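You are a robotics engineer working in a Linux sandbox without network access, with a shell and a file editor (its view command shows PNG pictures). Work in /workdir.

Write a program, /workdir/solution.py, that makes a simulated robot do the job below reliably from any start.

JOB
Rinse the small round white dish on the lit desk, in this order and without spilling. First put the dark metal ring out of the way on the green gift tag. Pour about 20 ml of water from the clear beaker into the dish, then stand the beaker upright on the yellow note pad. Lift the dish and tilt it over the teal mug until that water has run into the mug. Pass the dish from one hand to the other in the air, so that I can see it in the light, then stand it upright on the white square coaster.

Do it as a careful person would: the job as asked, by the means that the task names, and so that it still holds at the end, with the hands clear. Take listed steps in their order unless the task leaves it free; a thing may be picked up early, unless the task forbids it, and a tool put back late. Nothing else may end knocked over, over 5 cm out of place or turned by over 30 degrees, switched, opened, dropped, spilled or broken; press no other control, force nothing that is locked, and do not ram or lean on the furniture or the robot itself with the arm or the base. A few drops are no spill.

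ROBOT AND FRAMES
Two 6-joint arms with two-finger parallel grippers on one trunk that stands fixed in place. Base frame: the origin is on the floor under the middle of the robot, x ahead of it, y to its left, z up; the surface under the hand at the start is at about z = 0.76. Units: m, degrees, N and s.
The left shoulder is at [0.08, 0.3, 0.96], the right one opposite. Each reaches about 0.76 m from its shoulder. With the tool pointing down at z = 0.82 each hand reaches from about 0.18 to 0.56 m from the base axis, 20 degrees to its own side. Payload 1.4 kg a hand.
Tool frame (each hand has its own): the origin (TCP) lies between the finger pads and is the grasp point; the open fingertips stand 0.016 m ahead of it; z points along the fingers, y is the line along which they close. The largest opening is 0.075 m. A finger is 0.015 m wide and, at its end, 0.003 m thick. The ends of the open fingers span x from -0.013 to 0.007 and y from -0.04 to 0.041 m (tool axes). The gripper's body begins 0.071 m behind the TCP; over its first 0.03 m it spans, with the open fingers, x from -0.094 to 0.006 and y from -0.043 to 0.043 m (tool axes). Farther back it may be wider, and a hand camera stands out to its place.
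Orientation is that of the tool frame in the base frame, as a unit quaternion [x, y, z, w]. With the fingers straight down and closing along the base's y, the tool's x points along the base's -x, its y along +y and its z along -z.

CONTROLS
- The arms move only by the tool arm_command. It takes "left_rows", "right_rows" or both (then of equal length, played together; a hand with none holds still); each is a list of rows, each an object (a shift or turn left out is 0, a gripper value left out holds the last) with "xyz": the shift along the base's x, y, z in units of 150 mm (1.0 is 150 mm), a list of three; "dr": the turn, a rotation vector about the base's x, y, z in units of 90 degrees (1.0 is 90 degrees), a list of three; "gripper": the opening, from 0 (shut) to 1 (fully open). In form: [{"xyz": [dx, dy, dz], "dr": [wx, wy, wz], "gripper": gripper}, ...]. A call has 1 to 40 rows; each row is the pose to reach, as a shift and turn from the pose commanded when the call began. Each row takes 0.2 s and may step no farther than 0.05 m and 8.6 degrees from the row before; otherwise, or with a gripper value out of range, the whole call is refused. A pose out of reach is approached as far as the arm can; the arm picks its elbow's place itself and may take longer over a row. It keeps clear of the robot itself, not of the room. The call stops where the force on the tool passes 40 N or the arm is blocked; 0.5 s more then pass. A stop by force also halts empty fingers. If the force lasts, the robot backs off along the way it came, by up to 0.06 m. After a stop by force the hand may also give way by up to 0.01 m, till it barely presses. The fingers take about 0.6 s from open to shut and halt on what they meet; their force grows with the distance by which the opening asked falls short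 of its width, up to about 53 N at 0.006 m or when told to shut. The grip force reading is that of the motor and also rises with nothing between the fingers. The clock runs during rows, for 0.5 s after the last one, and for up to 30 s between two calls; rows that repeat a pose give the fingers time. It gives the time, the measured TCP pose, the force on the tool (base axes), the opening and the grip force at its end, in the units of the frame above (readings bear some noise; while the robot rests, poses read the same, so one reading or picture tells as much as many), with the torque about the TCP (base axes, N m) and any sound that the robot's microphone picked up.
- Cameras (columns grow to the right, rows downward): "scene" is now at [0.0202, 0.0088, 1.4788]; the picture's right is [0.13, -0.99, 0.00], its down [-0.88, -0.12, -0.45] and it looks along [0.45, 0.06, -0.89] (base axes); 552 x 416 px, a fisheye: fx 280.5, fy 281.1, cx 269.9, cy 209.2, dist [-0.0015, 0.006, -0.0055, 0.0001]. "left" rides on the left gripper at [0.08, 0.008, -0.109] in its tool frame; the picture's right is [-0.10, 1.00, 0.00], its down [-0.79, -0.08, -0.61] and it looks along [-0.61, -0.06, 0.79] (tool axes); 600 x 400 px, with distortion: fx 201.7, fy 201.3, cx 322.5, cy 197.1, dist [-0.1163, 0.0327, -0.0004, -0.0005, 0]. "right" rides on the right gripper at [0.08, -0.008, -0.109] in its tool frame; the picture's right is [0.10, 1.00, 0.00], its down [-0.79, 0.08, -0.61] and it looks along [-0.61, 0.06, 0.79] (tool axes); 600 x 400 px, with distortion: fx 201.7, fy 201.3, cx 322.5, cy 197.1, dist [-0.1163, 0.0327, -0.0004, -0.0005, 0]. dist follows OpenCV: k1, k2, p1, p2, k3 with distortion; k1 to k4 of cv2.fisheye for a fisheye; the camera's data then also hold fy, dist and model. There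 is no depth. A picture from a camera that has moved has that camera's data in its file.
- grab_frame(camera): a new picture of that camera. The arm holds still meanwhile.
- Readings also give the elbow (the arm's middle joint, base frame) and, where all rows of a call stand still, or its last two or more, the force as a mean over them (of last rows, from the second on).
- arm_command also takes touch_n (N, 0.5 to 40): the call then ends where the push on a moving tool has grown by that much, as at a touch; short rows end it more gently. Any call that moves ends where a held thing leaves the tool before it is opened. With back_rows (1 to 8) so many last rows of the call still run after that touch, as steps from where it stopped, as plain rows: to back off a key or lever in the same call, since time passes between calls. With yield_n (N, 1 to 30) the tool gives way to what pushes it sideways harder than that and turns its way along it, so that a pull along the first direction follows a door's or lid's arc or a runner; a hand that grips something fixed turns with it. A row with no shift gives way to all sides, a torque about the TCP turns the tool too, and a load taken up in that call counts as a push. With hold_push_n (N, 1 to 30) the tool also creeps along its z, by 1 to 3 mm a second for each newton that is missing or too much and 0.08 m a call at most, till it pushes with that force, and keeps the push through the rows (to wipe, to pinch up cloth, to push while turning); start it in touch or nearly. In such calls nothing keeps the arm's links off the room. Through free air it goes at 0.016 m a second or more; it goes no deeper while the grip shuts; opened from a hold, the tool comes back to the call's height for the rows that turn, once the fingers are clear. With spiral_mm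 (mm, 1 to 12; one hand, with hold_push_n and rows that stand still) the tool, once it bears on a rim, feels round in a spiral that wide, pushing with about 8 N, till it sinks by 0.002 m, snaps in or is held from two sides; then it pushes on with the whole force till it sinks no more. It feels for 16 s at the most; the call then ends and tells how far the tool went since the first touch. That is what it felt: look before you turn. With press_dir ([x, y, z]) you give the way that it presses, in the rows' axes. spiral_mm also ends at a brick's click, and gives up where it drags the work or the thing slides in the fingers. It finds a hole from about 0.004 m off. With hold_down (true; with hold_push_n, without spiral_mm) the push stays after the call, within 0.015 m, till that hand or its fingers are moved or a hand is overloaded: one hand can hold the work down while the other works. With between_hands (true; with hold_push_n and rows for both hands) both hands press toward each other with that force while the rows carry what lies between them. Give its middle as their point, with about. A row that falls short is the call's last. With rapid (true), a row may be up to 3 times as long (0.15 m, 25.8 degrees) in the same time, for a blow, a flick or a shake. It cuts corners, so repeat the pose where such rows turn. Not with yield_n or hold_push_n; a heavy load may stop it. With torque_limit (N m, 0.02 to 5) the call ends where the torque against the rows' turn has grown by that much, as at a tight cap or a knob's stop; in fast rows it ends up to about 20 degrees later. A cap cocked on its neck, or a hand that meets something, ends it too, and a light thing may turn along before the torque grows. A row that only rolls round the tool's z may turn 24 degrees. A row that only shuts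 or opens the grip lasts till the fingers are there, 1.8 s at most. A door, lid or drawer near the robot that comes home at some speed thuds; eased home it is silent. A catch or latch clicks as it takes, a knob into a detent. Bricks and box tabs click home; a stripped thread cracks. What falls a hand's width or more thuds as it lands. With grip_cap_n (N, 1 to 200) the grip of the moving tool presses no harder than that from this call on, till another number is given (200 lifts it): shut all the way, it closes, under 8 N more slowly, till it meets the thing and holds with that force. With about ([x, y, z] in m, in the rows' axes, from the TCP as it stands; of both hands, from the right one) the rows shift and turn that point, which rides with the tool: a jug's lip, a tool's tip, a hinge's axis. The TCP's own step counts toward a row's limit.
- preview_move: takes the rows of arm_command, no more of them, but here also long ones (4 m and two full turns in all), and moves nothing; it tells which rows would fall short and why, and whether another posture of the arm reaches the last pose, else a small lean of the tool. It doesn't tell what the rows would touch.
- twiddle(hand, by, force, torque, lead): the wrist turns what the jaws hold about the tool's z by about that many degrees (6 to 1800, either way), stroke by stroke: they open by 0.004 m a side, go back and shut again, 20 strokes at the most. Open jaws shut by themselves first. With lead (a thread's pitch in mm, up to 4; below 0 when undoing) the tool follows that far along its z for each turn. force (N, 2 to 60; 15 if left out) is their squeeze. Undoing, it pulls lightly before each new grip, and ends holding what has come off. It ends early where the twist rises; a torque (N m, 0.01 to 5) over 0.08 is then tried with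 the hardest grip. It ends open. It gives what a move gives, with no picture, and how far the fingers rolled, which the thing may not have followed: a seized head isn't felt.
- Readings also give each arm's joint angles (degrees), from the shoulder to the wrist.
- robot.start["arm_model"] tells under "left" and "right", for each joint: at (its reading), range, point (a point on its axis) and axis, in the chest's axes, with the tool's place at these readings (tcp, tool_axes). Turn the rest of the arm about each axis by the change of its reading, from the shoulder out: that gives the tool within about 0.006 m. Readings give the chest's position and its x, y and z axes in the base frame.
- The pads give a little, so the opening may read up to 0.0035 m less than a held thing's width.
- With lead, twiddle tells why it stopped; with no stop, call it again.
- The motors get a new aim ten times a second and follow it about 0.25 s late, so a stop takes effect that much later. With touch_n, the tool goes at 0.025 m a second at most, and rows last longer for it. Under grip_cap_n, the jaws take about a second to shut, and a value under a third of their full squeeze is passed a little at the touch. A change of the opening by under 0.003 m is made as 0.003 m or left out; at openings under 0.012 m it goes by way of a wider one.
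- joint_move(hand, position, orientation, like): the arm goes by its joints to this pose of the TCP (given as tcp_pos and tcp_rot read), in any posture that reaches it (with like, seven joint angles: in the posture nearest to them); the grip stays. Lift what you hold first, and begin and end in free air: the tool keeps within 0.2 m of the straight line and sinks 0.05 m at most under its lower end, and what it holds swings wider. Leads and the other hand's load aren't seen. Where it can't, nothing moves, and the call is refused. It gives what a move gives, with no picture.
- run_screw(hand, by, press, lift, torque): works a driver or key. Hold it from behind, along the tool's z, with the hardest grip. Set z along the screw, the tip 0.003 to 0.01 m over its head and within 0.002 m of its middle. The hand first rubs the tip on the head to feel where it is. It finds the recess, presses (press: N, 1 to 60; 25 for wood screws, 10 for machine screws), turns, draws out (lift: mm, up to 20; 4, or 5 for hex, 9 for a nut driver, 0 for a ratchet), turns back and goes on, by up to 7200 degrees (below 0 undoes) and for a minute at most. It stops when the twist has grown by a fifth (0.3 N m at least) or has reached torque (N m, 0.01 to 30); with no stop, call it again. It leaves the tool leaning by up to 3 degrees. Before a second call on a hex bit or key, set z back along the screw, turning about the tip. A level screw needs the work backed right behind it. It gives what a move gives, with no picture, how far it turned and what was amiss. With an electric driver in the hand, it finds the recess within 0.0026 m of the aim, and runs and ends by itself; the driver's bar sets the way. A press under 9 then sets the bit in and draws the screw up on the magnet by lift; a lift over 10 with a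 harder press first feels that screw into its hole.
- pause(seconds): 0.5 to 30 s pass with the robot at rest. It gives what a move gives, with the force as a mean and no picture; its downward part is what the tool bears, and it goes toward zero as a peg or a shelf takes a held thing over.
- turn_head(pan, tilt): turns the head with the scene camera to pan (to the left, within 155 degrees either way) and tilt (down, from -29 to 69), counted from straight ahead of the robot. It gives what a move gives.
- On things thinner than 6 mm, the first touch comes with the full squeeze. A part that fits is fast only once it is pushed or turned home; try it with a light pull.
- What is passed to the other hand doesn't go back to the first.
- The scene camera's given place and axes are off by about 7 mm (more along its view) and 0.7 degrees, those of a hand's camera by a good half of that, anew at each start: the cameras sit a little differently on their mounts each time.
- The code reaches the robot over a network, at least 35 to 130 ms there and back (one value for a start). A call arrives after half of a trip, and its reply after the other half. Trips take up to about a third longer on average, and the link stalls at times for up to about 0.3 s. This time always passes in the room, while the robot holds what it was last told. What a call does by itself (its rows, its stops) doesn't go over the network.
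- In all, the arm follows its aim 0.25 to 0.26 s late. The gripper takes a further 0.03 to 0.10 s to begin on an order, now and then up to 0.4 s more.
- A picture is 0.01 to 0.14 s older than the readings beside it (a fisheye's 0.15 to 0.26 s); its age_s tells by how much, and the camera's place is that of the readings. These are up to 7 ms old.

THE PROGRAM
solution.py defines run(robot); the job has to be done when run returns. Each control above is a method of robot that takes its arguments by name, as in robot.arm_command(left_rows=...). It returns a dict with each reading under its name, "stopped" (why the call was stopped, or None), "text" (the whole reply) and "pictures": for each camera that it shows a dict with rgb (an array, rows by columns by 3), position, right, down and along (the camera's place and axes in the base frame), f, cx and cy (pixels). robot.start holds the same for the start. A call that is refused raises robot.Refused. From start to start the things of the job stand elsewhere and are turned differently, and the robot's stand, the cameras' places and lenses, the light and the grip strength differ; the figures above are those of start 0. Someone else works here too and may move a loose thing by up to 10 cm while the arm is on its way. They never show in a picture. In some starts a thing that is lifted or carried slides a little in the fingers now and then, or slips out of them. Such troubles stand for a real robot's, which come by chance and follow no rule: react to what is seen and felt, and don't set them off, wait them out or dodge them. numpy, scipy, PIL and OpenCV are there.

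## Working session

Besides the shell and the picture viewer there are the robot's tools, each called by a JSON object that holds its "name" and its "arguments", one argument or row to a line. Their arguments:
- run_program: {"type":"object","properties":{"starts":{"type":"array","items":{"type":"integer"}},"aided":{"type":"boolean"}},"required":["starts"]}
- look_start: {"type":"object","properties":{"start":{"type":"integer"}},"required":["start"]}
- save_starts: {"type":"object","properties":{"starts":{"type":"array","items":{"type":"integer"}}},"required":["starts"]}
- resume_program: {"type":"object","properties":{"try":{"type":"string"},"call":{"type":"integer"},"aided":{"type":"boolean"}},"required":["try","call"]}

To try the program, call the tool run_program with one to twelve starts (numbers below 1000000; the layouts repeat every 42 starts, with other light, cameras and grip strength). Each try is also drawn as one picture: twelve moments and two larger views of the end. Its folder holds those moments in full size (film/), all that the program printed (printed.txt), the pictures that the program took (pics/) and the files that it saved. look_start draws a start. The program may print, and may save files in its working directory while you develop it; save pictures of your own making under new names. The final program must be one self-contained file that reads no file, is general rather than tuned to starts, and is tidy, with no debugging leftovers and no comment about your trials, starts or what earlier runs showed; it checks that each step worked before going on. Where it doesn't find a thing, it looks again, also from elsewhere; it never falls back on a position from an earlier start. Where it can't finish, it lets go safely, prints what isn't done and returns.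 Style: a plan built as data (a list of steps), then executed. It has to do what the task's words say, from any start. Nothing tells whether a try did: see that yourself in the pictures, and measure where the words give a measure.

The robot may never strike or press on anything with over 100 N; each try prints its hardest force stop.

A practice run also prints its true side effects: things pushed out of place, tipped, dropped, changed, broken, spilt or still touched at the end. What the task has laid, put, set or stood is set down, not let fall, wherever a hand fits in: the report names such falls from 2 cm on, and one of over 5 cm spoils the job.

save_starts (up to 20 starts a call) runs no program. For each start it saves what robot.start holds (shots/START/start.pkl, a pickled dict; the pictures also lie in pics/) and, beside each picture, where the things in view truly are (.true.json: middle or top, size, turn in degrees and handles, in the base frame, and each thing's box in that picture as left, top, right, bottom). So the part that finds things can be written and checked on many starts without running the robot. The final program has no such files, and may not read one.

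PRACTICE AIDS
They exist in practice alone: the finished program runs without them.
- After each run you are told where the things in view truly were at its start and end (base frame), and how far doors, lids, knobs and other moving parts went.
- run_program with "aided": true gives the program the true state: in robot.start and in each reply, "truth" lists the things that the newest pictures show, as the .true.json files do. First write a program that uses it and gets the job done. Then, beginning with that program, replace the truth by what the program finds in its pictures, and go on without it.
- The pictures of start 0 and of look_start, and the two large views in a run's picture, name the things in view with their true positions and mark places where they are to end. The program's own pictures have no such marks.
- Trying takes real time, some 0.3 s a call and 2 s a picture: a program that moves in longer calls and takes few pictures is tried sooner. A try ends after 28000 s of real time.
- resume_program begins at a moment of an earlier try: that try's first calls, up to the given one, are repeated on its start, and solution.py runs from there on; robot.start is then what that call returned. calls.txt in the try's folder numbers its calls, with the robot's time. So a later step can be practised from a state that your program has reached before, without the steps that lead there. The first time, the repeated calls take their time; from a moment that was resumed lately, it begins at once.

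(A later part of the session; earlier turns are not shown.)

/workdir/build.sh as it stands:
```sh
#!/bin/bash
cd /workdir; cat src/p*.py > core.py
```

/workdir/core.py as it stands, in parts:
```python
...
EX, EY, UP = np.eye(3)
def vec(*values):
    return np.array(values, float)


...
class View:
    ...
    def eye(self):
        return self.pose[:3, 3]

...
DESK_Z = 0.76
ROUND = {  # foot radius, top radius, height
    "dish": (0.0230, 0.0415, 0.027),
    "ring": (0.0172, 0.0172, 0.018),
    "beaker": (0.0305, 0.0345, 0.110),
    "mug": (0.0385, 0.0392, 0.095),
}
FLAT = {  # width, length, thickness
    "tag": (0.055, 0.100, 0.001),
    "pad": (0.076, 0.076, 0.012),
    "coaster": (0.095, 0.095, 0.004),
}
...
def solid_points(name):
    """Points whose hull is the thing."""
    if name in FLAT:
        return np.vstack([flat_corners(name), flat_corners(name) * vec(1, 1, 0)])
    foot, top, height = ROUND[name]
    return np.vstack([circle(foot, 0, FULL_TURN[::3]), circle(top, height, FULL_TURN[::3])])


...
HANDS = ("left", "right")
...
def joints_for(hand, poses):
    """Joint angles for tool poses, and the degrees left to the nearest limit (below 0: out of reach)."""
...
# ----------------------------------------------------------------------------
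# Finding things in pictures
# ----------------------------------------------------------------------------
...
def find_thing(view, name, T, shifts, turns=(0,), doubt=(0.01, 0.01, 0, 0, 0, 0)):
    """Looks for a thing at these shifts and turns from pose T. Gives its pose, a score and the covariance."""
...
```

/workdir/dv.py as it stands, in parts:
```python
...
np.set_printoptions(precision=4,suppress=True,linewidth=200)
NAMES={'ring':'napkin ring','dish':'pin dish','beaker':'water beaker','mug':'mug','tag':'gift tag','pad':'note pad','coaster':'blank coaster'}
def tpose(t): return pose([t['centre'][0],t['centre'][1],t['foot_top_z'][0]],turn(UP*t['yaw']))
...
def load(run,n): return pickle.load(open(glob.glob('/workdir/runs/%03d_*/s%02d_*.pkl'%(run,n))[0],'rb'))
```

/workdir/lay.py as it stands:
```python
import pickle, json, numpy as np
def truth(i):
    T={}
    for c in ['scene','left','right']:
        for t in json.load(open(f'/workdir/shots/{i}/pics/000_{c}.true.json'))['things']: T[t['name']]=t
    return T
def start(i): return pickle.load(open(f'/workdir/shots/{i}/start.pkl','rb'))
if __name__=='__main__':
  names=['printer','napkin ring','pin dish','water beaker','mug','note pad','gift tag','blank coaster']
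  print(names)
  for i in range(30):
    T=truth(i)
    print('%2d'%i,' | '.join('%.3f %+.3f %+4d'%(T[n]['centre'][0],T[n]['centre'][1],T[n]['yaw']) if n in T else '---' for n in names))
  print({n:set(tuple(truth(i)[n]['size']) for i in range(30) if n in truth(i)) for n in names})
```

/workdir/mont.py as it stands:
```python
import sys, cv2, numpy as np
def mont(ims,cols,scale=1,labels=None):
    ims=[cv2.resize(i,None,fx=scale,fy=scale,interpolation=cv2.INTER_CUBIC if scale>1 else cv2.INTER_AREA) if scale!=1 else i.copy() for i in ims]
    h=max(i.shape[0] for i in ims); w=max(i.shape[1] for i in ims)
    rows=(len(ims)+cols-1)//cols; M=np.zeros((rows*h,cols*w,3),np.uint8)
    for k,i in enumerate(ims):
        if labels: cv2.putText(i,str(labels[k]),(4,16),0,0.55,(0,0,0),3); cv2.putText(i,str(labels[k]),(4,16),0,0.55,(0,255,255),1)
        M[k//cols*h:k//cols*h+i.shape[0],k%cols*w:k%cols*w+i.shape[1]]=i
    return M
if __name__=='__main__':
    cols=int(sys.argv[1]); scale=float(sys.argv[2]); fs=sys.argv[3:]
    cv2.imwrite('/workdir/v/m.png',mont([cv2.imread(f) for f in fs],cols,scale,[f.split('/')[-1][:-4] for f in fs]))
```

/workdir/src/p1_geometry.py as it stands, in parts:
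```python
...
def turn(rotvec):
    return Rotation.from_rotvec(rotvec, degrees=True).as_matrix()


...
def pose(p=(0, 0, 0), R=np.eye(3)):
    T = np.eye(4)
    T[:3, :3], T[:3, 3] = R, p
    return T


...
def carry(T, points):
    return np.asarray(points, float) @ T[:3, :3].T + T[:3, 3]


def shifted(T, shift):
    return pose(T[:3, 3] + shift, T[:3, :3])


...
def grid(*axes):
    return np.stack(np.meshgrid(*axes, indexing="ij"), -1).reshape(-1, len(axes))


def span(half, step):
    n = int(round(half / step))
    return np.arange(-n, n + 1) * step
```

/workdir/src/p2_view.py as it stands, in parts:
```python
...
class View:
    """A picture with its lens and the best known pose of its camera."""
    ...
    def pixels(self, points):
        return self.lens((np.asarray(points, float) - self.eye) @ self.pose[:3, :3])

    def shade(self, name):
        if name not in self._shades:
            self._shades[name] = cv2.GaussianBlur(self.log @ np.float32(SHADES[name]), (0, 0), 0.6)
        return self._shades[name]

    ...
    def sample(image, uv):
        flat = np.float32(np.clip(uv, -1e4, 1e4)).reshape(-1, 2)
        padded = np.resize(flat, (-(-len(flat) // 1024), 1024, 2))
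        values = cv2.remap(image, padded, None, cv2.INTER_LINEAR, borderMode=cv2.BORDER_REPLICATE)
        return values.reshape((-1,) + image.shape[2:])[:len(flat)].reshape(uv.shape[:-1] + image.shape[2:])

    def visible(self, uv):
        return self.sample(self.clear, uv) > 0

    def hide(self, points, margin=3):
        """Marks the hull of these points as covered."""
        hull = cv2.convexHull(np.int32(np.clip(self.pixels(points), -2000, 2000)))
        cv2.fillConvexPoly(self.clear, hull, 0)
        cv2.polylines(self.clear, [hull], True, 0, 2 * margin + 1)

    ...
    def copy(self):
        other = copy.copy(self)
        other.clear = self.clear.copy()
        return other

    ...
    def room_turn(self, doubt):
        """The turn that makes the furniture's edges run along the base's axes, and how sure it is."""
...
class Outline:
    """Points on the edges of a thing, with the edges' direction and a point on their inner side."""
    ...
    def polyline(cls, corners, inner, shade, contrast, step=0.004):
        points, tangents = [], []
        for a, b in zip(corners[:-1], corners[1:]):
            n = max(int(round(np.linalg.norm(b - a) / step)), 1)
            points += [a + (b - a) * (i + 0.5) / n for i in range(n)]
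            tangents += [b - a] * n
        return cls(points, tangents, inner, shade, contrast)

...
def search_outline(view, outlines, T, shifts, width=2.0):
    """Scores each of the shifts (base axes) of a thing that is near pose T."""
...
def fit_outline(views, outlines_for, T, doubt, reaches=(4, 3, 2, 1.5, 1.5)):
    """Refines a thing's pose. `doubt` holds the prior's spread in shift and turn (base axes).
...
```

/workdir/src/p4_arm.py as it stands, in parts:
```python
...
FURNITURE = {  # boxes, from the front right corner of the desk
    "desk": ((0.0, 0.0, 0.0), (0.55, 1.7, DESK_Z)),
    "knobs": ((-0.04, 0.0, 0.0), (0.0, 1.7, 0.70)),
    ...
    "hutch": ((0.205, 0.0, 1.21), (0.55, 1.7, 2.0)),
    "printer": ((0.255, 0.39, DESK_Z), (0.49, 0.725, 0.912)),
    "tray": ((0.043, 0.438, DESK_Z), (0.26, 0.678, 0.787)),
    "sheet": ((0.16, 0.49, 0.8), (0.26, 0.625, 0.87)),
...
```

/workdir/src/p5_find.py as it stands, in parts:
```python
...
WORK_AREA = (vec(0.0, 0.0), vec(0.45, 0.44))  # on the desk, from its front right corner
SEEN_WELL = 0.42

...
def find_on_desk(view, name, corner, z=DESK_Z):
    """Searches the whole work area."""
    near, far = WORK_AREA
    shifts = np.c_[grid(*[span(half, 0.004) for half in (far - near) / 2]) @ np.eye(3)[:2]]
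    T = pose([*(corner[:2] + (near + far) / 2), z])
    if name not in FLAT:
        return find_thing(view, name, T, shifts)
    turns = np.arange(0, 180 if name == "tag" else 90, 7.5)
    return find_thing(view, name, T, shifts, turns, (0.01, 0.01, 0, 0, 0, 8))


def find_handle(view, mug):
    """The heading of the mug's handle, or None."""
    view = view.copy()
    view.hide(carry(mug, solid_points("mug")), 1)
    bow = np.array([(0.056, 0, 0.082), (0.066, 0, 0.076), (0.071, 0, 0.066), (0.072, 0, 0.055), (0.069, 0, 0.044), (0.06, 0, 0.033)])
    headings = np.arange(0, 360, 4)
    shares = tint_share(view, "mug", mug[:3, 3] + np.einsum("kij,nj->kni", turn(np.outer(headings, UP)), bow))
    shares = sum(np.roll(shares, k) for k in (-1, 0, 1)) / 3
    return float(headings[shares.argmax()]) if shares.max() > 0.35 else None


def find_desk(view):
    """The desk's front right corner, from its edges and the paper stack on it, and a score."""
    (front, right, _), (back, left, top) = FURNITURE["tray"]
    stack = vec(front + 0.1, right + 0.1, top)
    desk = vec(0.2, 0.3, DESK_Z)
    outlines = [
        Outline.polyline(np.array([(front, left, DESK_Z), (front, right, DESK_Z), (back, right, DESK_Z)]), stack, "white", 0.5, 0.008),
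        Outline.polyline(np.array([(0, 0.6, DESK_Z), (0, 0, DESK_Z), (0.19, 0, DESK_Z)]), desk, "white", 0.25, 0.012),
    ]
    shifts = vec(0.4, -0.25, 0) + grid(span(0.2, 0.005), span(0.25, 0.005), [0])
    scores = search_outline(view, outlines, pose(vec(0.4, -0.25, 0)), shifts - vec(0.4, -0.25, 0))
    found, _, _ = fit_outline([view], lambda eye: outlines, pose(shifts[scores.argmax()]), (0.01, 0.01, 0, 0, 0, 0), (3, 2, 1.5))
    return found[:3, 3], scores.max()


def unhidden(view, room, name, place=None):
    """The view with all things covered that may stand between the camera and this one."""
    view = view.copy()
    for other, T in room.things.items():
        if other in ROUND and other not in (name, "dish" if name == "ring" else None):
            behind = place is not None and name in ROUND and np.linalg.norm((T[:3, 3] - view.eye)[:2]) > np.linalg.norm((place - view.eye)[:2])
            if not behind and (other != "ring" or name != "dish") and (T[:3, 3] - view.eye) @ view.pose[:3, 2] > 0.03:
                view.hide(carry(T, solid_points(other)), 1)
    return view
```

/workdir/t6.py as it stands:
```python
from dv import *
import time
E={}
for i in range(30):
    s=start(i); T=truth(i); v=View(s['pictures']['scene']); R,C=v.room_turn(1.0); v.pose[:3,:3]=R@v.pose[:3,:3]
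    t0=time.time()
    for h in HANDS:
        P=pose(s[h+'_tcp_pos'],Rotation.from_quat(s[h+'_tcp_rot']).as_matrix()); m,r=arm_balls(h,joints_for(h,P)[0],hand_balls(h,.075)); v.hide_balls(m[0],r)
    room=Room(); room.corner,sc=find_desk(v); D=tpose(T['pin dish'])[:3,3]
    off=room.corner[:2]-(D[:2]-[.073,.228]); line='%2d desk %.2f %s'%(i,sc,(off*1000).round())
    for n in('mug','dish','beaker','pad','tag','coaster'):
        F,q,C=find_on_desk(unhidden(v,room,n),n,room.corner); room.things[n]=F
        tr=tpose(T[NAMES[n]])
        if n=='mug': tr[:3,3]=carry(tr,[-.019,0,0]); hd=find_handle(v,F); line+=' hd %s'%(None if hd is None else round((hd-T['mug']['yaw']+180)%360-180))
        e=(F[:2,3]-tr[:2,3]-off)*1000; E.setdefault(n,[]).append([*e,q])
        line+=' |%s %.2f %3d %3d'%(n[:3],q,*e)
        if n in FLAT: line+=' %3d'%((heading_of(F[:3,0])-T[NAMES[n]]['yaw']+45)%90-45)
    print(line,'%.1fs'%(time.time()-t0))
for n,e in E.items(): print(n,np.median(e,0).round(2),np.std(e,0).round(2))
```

View /workdir/v/m.png

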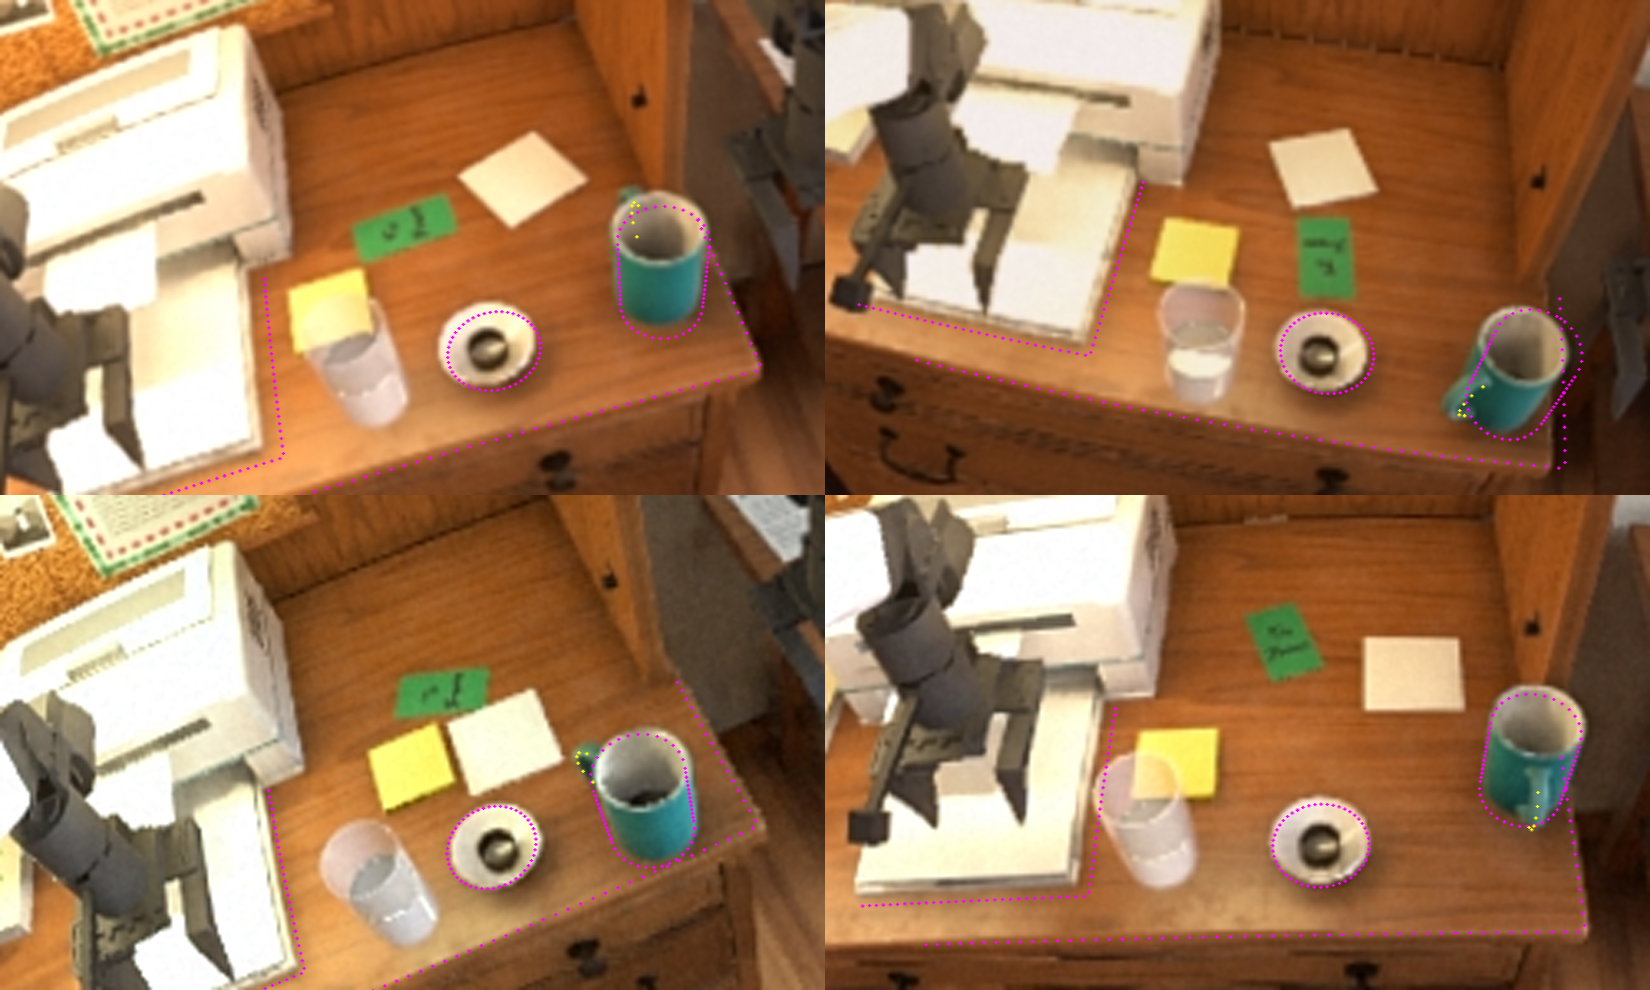

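```bash
cd /workdir && cat > t5.py <<'E'
from dv import *
from scipy.optimize import least_squares
acc=[];VS=[]
for i in range(30):
    s=start(i); T=truth(i); v=View(s['pictures']['scene']); R,C=v.room_turn(1.0); v.pose[:3,:3]=R@v.pose[:3,:3]
    D=tpose(T['pin dish'])[:3,3]; c=D-[.073,.228,.76]; U=[];P=[]
    for n in('mug','dish','beaker','pad','tag','coaster'):
        tr=tpose(T[NAMES[n]])
        if n=='mug': tr[:3,3]=carry(tr,[-.019,0,0])
        F,q,_=find_thing(v,n,tr,grid(span(.03,.003),span(.03,.003),[0])); h=UP*(ROUND[n][2]/(1 if n=='dish' else 2) if n in ROUND else FLAT[n][2])
        U.append(v.pixels(F[:3,3]+h)); P.append(tr[:3,3]+h)
    U=np.array(U);P=np.array(P); r=least_squares(lambda x:(v.pixels(P-x)-U).ravel(),np.zeros(3)); acc.append(r.x); v.pose[:3,3]+=r.x
    VS.append((v,c))
print((np.array(acc)*1000).round().T)
pickle.dump(VS,open('vs.pkl','wb'))
g=grid(np.linspace(.55,-.05,601),np.linspace(.8,-.05,851)); 
im=np.median([v.sample(v.rgb,v.pixels(np.c_[g,np.zeros(len(g))]+c+[0,0,.76]).reshape(601,851,2)) for v,c in VS],0).astype(np.uint8)[:,:,::-1].copy()
im=cv2.resize(im,None,fx=1.5,fy=1.5)
for x in range(0,551,50): cv2.line(im,(0,int((550-x)*1.5)),(12,int((550-x)*1.5)),(255,0,0),1)
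cv2.imwrite('v/m.png',im)
def edge(name,A,B,d,shade='white'):
    pts=np.linspace(A,B,20); ts=span(.02,.0005)
    pr=np.mean([v.sample(v.shade(shade),v.pixels(c+pts[None]+ts[:,None,None]*d)).mean(1) for v,c in VS],0); f=pr[:-16]-pr[16:]; k=np.abs(f).argmax(); print(name,'offset',ts[k+8].round(4),'fall',f[k].round(2))
edge('front',vec(0,.05,.76),vec(0,.35,.76),-EX); edge('right',vec(.02,0,.76),vec(.15,0,.76),-EY)
edge('stack front',vec(.043,.45,.76),vec(.043,.52,.76),-EX); edge('stack right',vec(.06,.438,.76),vec(.2,.438,.76),-EY)
edge('printer right',vec(.28,.39,.76),vec(.44,.39,.76),-EY);edge('printer front',vec(.255,.40,.76),vec(.255,.43,.76),-EX); edge('wall',vec(.25,.035,.76),vec(.45,.035,.76),-EY)
edge('printer back',vec(.49,.45,.912),vec(.49,.7,.912),EX)
E
python3 t5.py
```

```text
[[ -8.   0. -15.   4.   1.  -1.   4.  -1.  -7. -13.   6.   6.  -9.   2.  -1.   8.  -8.  10.  -4. -17.  10.  -5.   2.   4.   3.  -2.   5. -10.   5.  -5.]
 [  3.   5.  -1.  -9. -11.  -1.   4.  -2.   3.   3.  -7.   2.   5.   0.  -1.  -3.   5.  -8.   7.  -5.   2.   2.  -1.   8.  -4.  -4.  -3.   2.  -6.  -6.]
 [ -0.  -3.   7.  -6.  -8.  -1.  -0.   3.   0.   8.  -4.  -6.   4. -14.  -2.  -2.   8.  -9.   4.  23.  -1.  -1.  -4.   2.  -3.   5. -21.   5.  -8.  -9.]]
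front offset 0.0075 fall 0.34
right offset 0.001 fall 0.72
stack front offset -0.0055 fall 0.56
stack right offset -0.0085 fall 0.79
printer right offset -0.004 fall 0.95
printer front offset -0.0015 fall 0.66
wall offset 0.0025 fall -0.29
printer back offset -0.0135 fall 0.75
```

View /workdir/v/m.png

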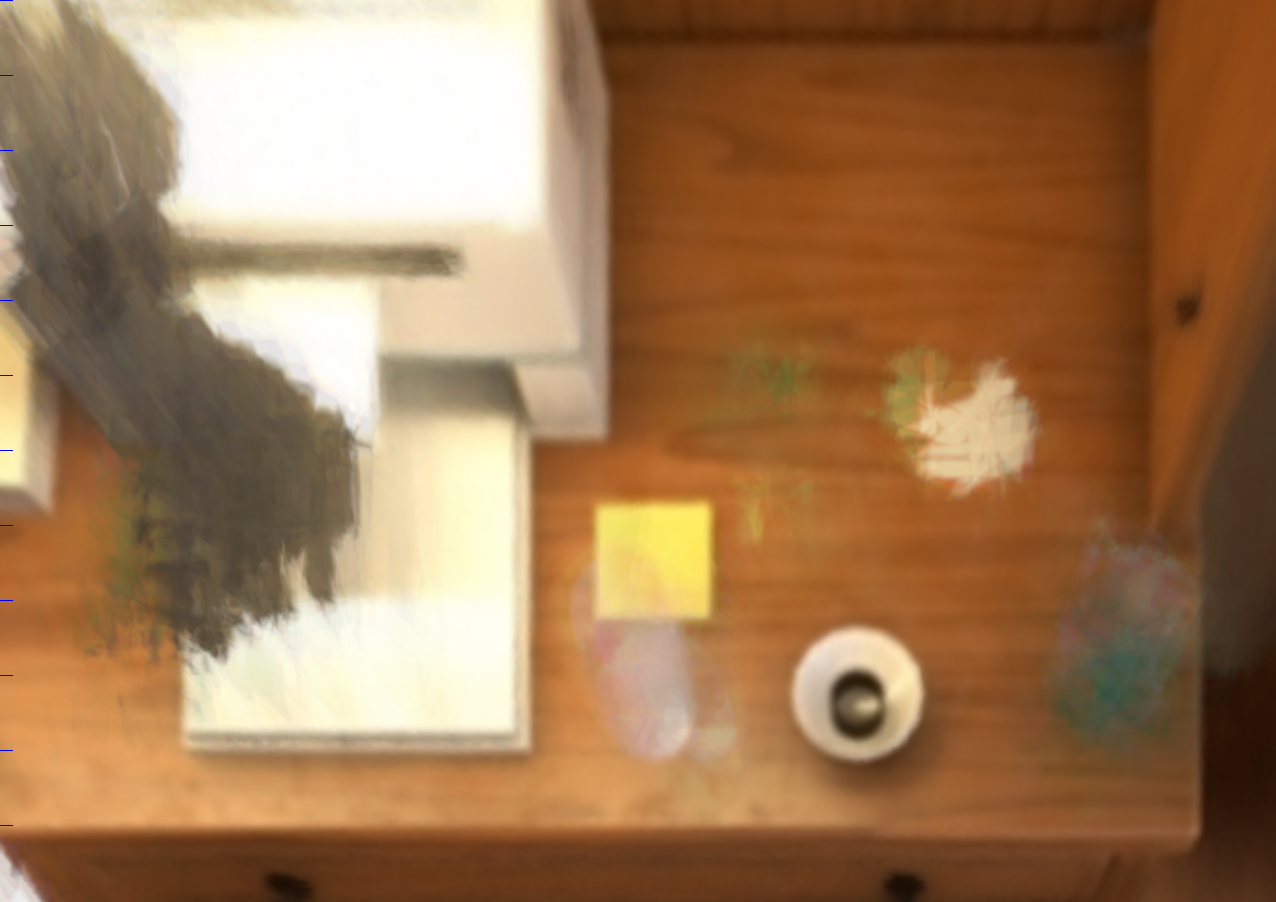

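```bash
cd /workdir && python3 - <<'E'
p='src/p5_find.py'; s=open(p).read()
a=s.index('def find_handle'); b=s.index('def unhidden')
s=s[:a]+'''def find_handle(view, mug):
    """The heading of the mug's handle; where none shows, it is behind the mug."""
    view = view.copy()
    view.hide(carry(mug, solid_points("mug")), 0)
    bow = np.array([(0.056, 0, 0.082), (0.066, 0, 0.076), (0.071, 0, 0.066), (0.072, 0, 0.055), (0.069, 0, 0.044), (0.06, 0, 0.033)])
    headings = np.arange(0, 360, 4)
    uv = view.pixels(mug[:3, 3] + np.einsum("kij,nj->kni", turn(np.outer(headings, UP)), bow))
    teal, seen = view.sample(view.shade("green"), uv), view.visible(uv)
    scores = (np.clip((teal + 0.05) / 0.2, -1, 1) * seen).sum(1)
    return float(headings[sum(np.roll(scores, k) for k in (-1, 0, 1)).argmax()])


def find_desk(view):
    """The shift of the furniture (to the desk's front right corner, on the floor), and a score."""
    outlines = [Outline.polyline(np.c_[corners, np.full(len(corners), DESK_Z)], vec(*inner, DESK_Z), "white", contrast, 0.01)
                for corners, inner, contrast in DESK_EDGES]
    guess = pose(vec(0.4, -0.25, 0))
    shifts = grid(span(0.2, 0.006), span(0.25, 0.006), [0])
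    guess = shifted(guess, shifts[search_outline(view, outlines, guess, shifts, 2.5).argmax()])
    shifts = grid(span(0.024, 0.003), span(0.018, 0.003), span(0.03, 0.006))
    guess = shifted(guess, shifts[search_outline(view, outlines, guess, shifts, 1.5).argmax()])
    found, fit, _ = fit_outline([view], lambda eye: outlines, guess, (0.01, 0.01, 0.01, 0, 0, 0), (3, 2, 1.5))
    return found[:3, 3], fit


'''+s[b:]
s=s.replace('''SEEN_WELL =''','''DESK_EDGES = (  # corners, a point on the brighter side and the step in shade, from the same corner
    (((-0.0075, 0.6), (-0.0075, -0.001)), (0.2, 0.3), 0.2),
    (((-0.0075, -0.001), (0.19, -0.001)), (0.2, 0.3), 0.4),
    (((0.0485, 0.67), (0.0485, 0.4465), (0.2565, 0.4465)), (0.15, 0.55), 0.45),
    (((0.2565, 0.44), (0.2565, 0.394), (0.48, 0.394)), (0.35, 0.5), 0.5),
)
SEEN_WELL =''')
s=s.replace("shifts = np.c_[grid(*[span(half, 0.004) for half in (far - near) / 2]) @ np.eye(3)[:2]]","shifts = grid(*[span(half, 0.004) for half in (far - near) / 2], [0])")
open(p,'w').write(s)
p='src/p4_arm.py'; s=open(p).read()
s=s.replace('"desk": ((0.0, 0.0, 0.0)','"desk": ((-0.008, 0.0, 0.0)').replace('"printer": ((0.255, 0.39,','"printer": ((0.255, 0.392,').replace('"tray": ((0.043, 0.438, DESK_Z), (0.26, 0.678, 0.787))','"tray": ((0.047, 0.445, DESK_Z), (0.26, 0.678, 0.787))')
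open(p,'w').write(s)
p='t6.py'; s=open(p).read()
s=s.replace("room.corner,sc=find_desk(v);","room.corner,sc=find_desk(v); dz=room.corner[2]; v.pose[2,3]-=dz; room.corner[2]=0;").replace("line='%2d desk %.2f %s'%(i,sc,(off*1000).round())","line='%2d desk %.2f %3d %3d %3d'%(i,sc,*off*1000,-dz*1000)").replace("' hd %s'%(None if hd is None else round((hd-T['mug']['yaw']+180)%360-180))","' hd %3d'%round((hd-T['mug']['yaw']+180)%360-180)")
open(p,'w').write(s)
E
./build.sh; python3 t6.py | cut -c1-150 | awk 'NR%2==0 || NR>29 || NR==27'
```

```text
 1 desk 0.65  -1  -5  -6 hd   3 |mug 0.84   3   0 |dis 1.00  -3   0 |bea 0.95   0   0 |pad 1.00  -2   0   0 |tag 1.00  -2   0   0 |coa 1.00  -3   0   
 3 desk 0.68   0   8   0 hd   0 |mug 0.72   1  -3 |dis 1.00  -2   0 |bea 0.79   0   0 |pad 0.95   0   0   0 |tag 0.98   0   1   0 |coa 1.00  -2   1   
 5 desk 0.78   1   0   0 hd   4 |mug 0.84   2   0 |dis 1.00  -1   0 |bea 0.97   0   0 |pad 1.00   0   0   0 |tag 1.00   0   0   0 |coa 1.00   0   0   
 7 desk 0.74  -1   1   0 hd   2 |mug 0.72   3   0 |dis 1.00  -1   0 |bea 0.81   0   0 |pad 1.00  -1   0   0 |tag 1.00  -1   0   0 |coa 1.00  -1   1   
 9 desk 0.83  12  -3   8 hd   3 |mug 0.78   3   0 |dis 1.00  -1   0 |bea 0.91   1   0 |pad 1.00   1   0   0 |tag 1.00   0   0   0 |coa 1.00   0   0   
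11 desk 0.82  -1  -1  -2 hd -161 |mug 0.75   3  -2 |dis 1.00  -3   0 |bea 0.70  -3   0 |pad 1.00  -1   0   0 |tag 0.99  -1   1   0 |coa 1.00  -3   1  
13 desk 0.76  -2   0 -14 hd  -1 |mug 0.84   2   0 |dis 1.00   0   0 |bea 0.74   0   0 |pad 1.00   0   0   0 |tag 1.00   0   0   0 |coa 1.00  -1   0   
15 desk 0.83  -4   3  -1 hd   0 |mug 0.74   1  -2 |dis 1.00  -4   0 |bea 0.78  -2   0 |pad 1.00  -2   1   0 |tag 1.00  -3   0   0 |coa 1.00  -4   0   
17 desk 0.70  -8   8  -7 hd 155 |mug 0.67   5  -2 |dis 1.00  -2   0 |bea 0.67  -1   0 |pad 1.00   0   0   0 |tag 1.00   0   0   0 |coa 1.00  -2   1   
19 desk 0.68  18   3  23 hd   4 |mug 0.73   1   0 |dis 1.00  -3   0 |bea 0.90   0   0 |pad 0.98   0   1   0 |tag 1.00  -1   1   0 |coa 1.00  -2   1   
21 desk 0.74   8  -2   1 hd  -4 |mug 0.84   2  -1 |dis 1.00  -4   0 |bea 0.69  -2   0 |pad 1.00  -1   0   0 |tag 1.00  -2   1   0 |coa 1.00  -3   0   
23 desk 0.71  -1  -8   1 hd   0 |mug 0.83   0   0 |dis 1.00  -3   0 |bea 0.78  -4   0 |pad 1.00  -2   0   0 |tag 1.00  -2   0   0 |coa 1.00  -2   0   
25 desk 0.76   1   4   6 hd 174 |mug 0.88   4  -2 |dis 1.00  -1   0 |bea 0.88   1   0 |pad 1.00   0   0   0 |tag 1.00   0   0   0 |coa 1.00  -1   0   
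26 desk 0.78   0   3 -17 hd 158 |mug 0.84   4  -1 |dis 1.00  -3   0 |bea 0.84  -2   0 |pad 0.97   0   1  -1 |tag 1.00  -1   1   0 |coa 1.00  -2   1   
27 desk 0.83  10  -1   6 hd  -2 |mug 0.86   3  -1 |dis 1.00  -1   0 |bea 0.76   1  -1 |pad 1.00   0   0   0 |tag 1.00   0   0   0 |coa 1.00   0   0   
29 desk 0.83   6   5  -8 hd   6 |mug 0.77   5  -1 |dis 1.00  -3   0 |bea 0.78  -2   0 |pad 1.00   0   0   0 |tag 1.00  -1   0   0 |coa 1.00  -2   1   
mug [ 3.1  -1.4   0.83] [1.37 1.18 0.06]
dish [-2.01  0.34  1.  ] [1.14 0.56 0.  ]
beaker [-0.25 -0.17  0.8 ] [1.54 0.75 0.08]
pad [-0.4   0.22  1.  ] [1.08 0.79 0.02]
tag [-0.82  0.5   1.  ] [1.03 0.55 0.01]
coaster [-1.65  0.66  1.  ] [1.03 0.66 0.02]
```

```bash
cd /workdir && python3 t4.py | sed -n '/comp.*sign.*baser/,$p' | head -9 | cut -c1-260; cat > t7.py <<'E'
from dv import *
rows=[]
for run in sorted(glob.glob('runs/005_*')):
  for h in HANDS:
    prev=None; R=[]
    for f in sorted(glob.glob(run+'/s*_%s_*.pkl'%h)):
        d=pickle.load(open(f,'rb'))['read']; P=pose(d[h+'_tcp_pos'],Rotation.from_quat(d[h+'_tcp_rot']).as_matrix())
        qm,qc=joints_for(h,[P,d['cmd']])[0]
        if prev is not None: R.append(np.r_[qm-qc,np.sign(qc-prev)*(abs(qc-prev)>8)])
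        prev=qc
    R=np.array(R); print(run[-8:],h,' | '.join('%+.2f(%.2f) %+.2f(%.2f)'%tuple(x for s in(1,-1) for x in(np.median(R[R[:,6+j]==s,j]),R[R[:,6+j]==s,j].std())) for j in range(6)))
E
python3 t7.py; head -c 900 runs/005_start4/calls.txt
```

```text
['off', 'comp', 'sign', 'baser', 'baset', 'toolr', 'toolt'] rms [1.63 1.27 0.9  0.16 0.19 0.21]
   ('13', 'left') -0.53  0.42  0.20  0.02 -0.98 -1.43  0.00  0.02  0.04  0.28  0.86 -0.88  0.00  0.10  0.05  0.33 -0.06  0.30 -0.08 -1.41  0.64 -0.48 -2.83  0.12 -0.07  0.10 -0.18  0.38  0.78
   ('13', 'right') -0.38 -0.62  0.32 -0.40 -0.09 -6.27  0.00  0.07 -0.02  0.48 -0.20 -0.12  0.00 -0.16  0.08 -0.10  0.14  0.07 -0.29 -0.80 -1.48  9.19 -1.22 -0.20 -0.08 -0.50  1.66 -0.89 -1.16
   ('t4', 'left') -0.24 -0.11 -0.01  2.41 -0.62  1.01  0.00  0.05  0.14  0.33  0.67  0.10  0.00 -0.03 -0.00  0.63  0.06  0.16  0.13 -1.44 12.60 -0.33 -4.90  0.24 -0.09 -0.11  0.23  0.29  1.11
   ('t4', 'right') -0.05 -0.23 -0.17  1.62 -0.03  0.41  0.00  0.05  0.21  0.29 -0.47  0.21  0.00 -0.06 -0.04  0.40  0.13  0.11 -0.19 -1.28  9.23  1.27 -3.55 -0.02 -0.11  0.06  0.62 -0.29  0.74
   ('t8', 'left')  0.46 -0.14  0.15  1.22  1.90 -3.12  0.00  0.07  0.09  0.29  0.57 -0.16  0.00 -0.03  0.03  0.24  0.06  0.28 -0.41 -1.36  6.58 -5.45 -4.53  0.38 -0.07  0.24  0.59  0.64 -0.15
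   ('t8', 'right') -0.09 -0.75  0.79 -0.95 -0.65 -0.83  0.00  0.11 -0.00  0.25 -0.36 -0.10  0.00 -0.19  0.18 -0.25  0.26  0.11 -0.31 -1.28 -2.35  1.48 -1.06 -0.21 -0.20 -0.05  0.23 -0.34  0.08
['off', 'comp', 'sign', 'gain', 'baser', 'baset', 'toolr', 'toolt'] rms [1.18 1.04 0.87 0.17 0.18 0.22]
[ 0.     10.5705  4.7625  0.1761  0.0057 -0.0005]
_start13 left -0.17(0.07) +0.08(0.17) | -0.52(0.07) +0.75(0.31) | -0.28(0.34) +0.36(0.18) | -0.23(0.10) +0.82(0.45) | -0.44(0.25) +0.33(0.20) | -0.43(0.21) +0.36(0.14)
_start13 right -0.15(0.08) +0.06(0.11) | -0.70(0.09) +0.88(0.45) | -0.34(0.19) +0.46(0.19) | -0.29(0.46) +0.40(0.17) | -0.36(0.14) +0.33(0.16) | -0.35(0.15) +0.31(0.15)
5_start4 left -0.21(0.11) +0.24(0.07) | -0.68(0.12) +0.62(0.15) | -0.16(0.14) +0.56(0.12) | -0.34(0.18) +0.22(0.22) | -0.34(0.25) +0.23(0.16) | -0.43(0.12) +0.18(0.13)
5_start4 right -0.24(0.03) +0.21(0.05) | -0.72(0.14) +0.79(0.07) | -0.41(0.24) +0.57(0.21) | -0.29(0.26) +0.31(0.23) | -0.36(0.23) +0.25(0.16) | -0.24(0.16) +0.36(0.15)
5_start8 left -0.23(0.05) +0.19(0.08) | -0.65(0.17) +0.84(0.09) | -0.39(0.16) +0.63(0.20) | -0.35(0.30) +0.35(0.17) | -0.24(0.12) +0.35(0.23) | -0.54(0.17) +0.30(0.11)
5_start8 right -0.21(0.13) +0.16(0.07) | -0.63(0.18) +0.64(0.37) | -0.38(0.15) +0.53(0.30) | -0.37(0.25) +0.42(0.29) | -0.46(0.11) +0.18(0.09) | -0.38(0.10) +0.22(0.13)
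1 1.3 s turn_head
2 3.8 s arm_command
3 6.2 s arm_command
4 6.2 s grab_frame
5 13.6 s arm_command
6 13.7 s grab_frame
7 17.2 s arm_command
8 17.3 s grab_frame
9 24.4 s arm_command
10 24.4 s grab_frame
11 30.1 s arm_command
12 30.1 s grab_frame
13 34.6 s arm_command
14 34.7 s grab_frame
15 40.8 s arm_command
16 40.9 s grab_frame
17 45.5 s arm_command
18 45.5 s grab_frame
19 50.5 s arm_command
20 50.6 s grab_frame
21 52.6 s arm_command
22 52.6 s grab_frame
23 60.3 s arm_command
24 60.4 s grab_frame
25 64.6 s arm_command
26 64.6 s grab_frame
27 68.6 s arm_command
28 68.7 s grab_frame
29 70.7 s arm_command
30 70.7 s grab_frame
31 77.5 s arm_command
32 77.5 s grab_frame
33 81.9 s arm_command
34 82.0 s grab_frame
35 85.6 s arm_command
36 85.6 s grab_frame
37 87.2 s arm_command
38 87.2 s grab_frame
39 90.6 s arm_command
40 90.7 s grab_frame
41 94.5 s arm_command
42 94.5 s grab_frame
43 98.1 s a
```

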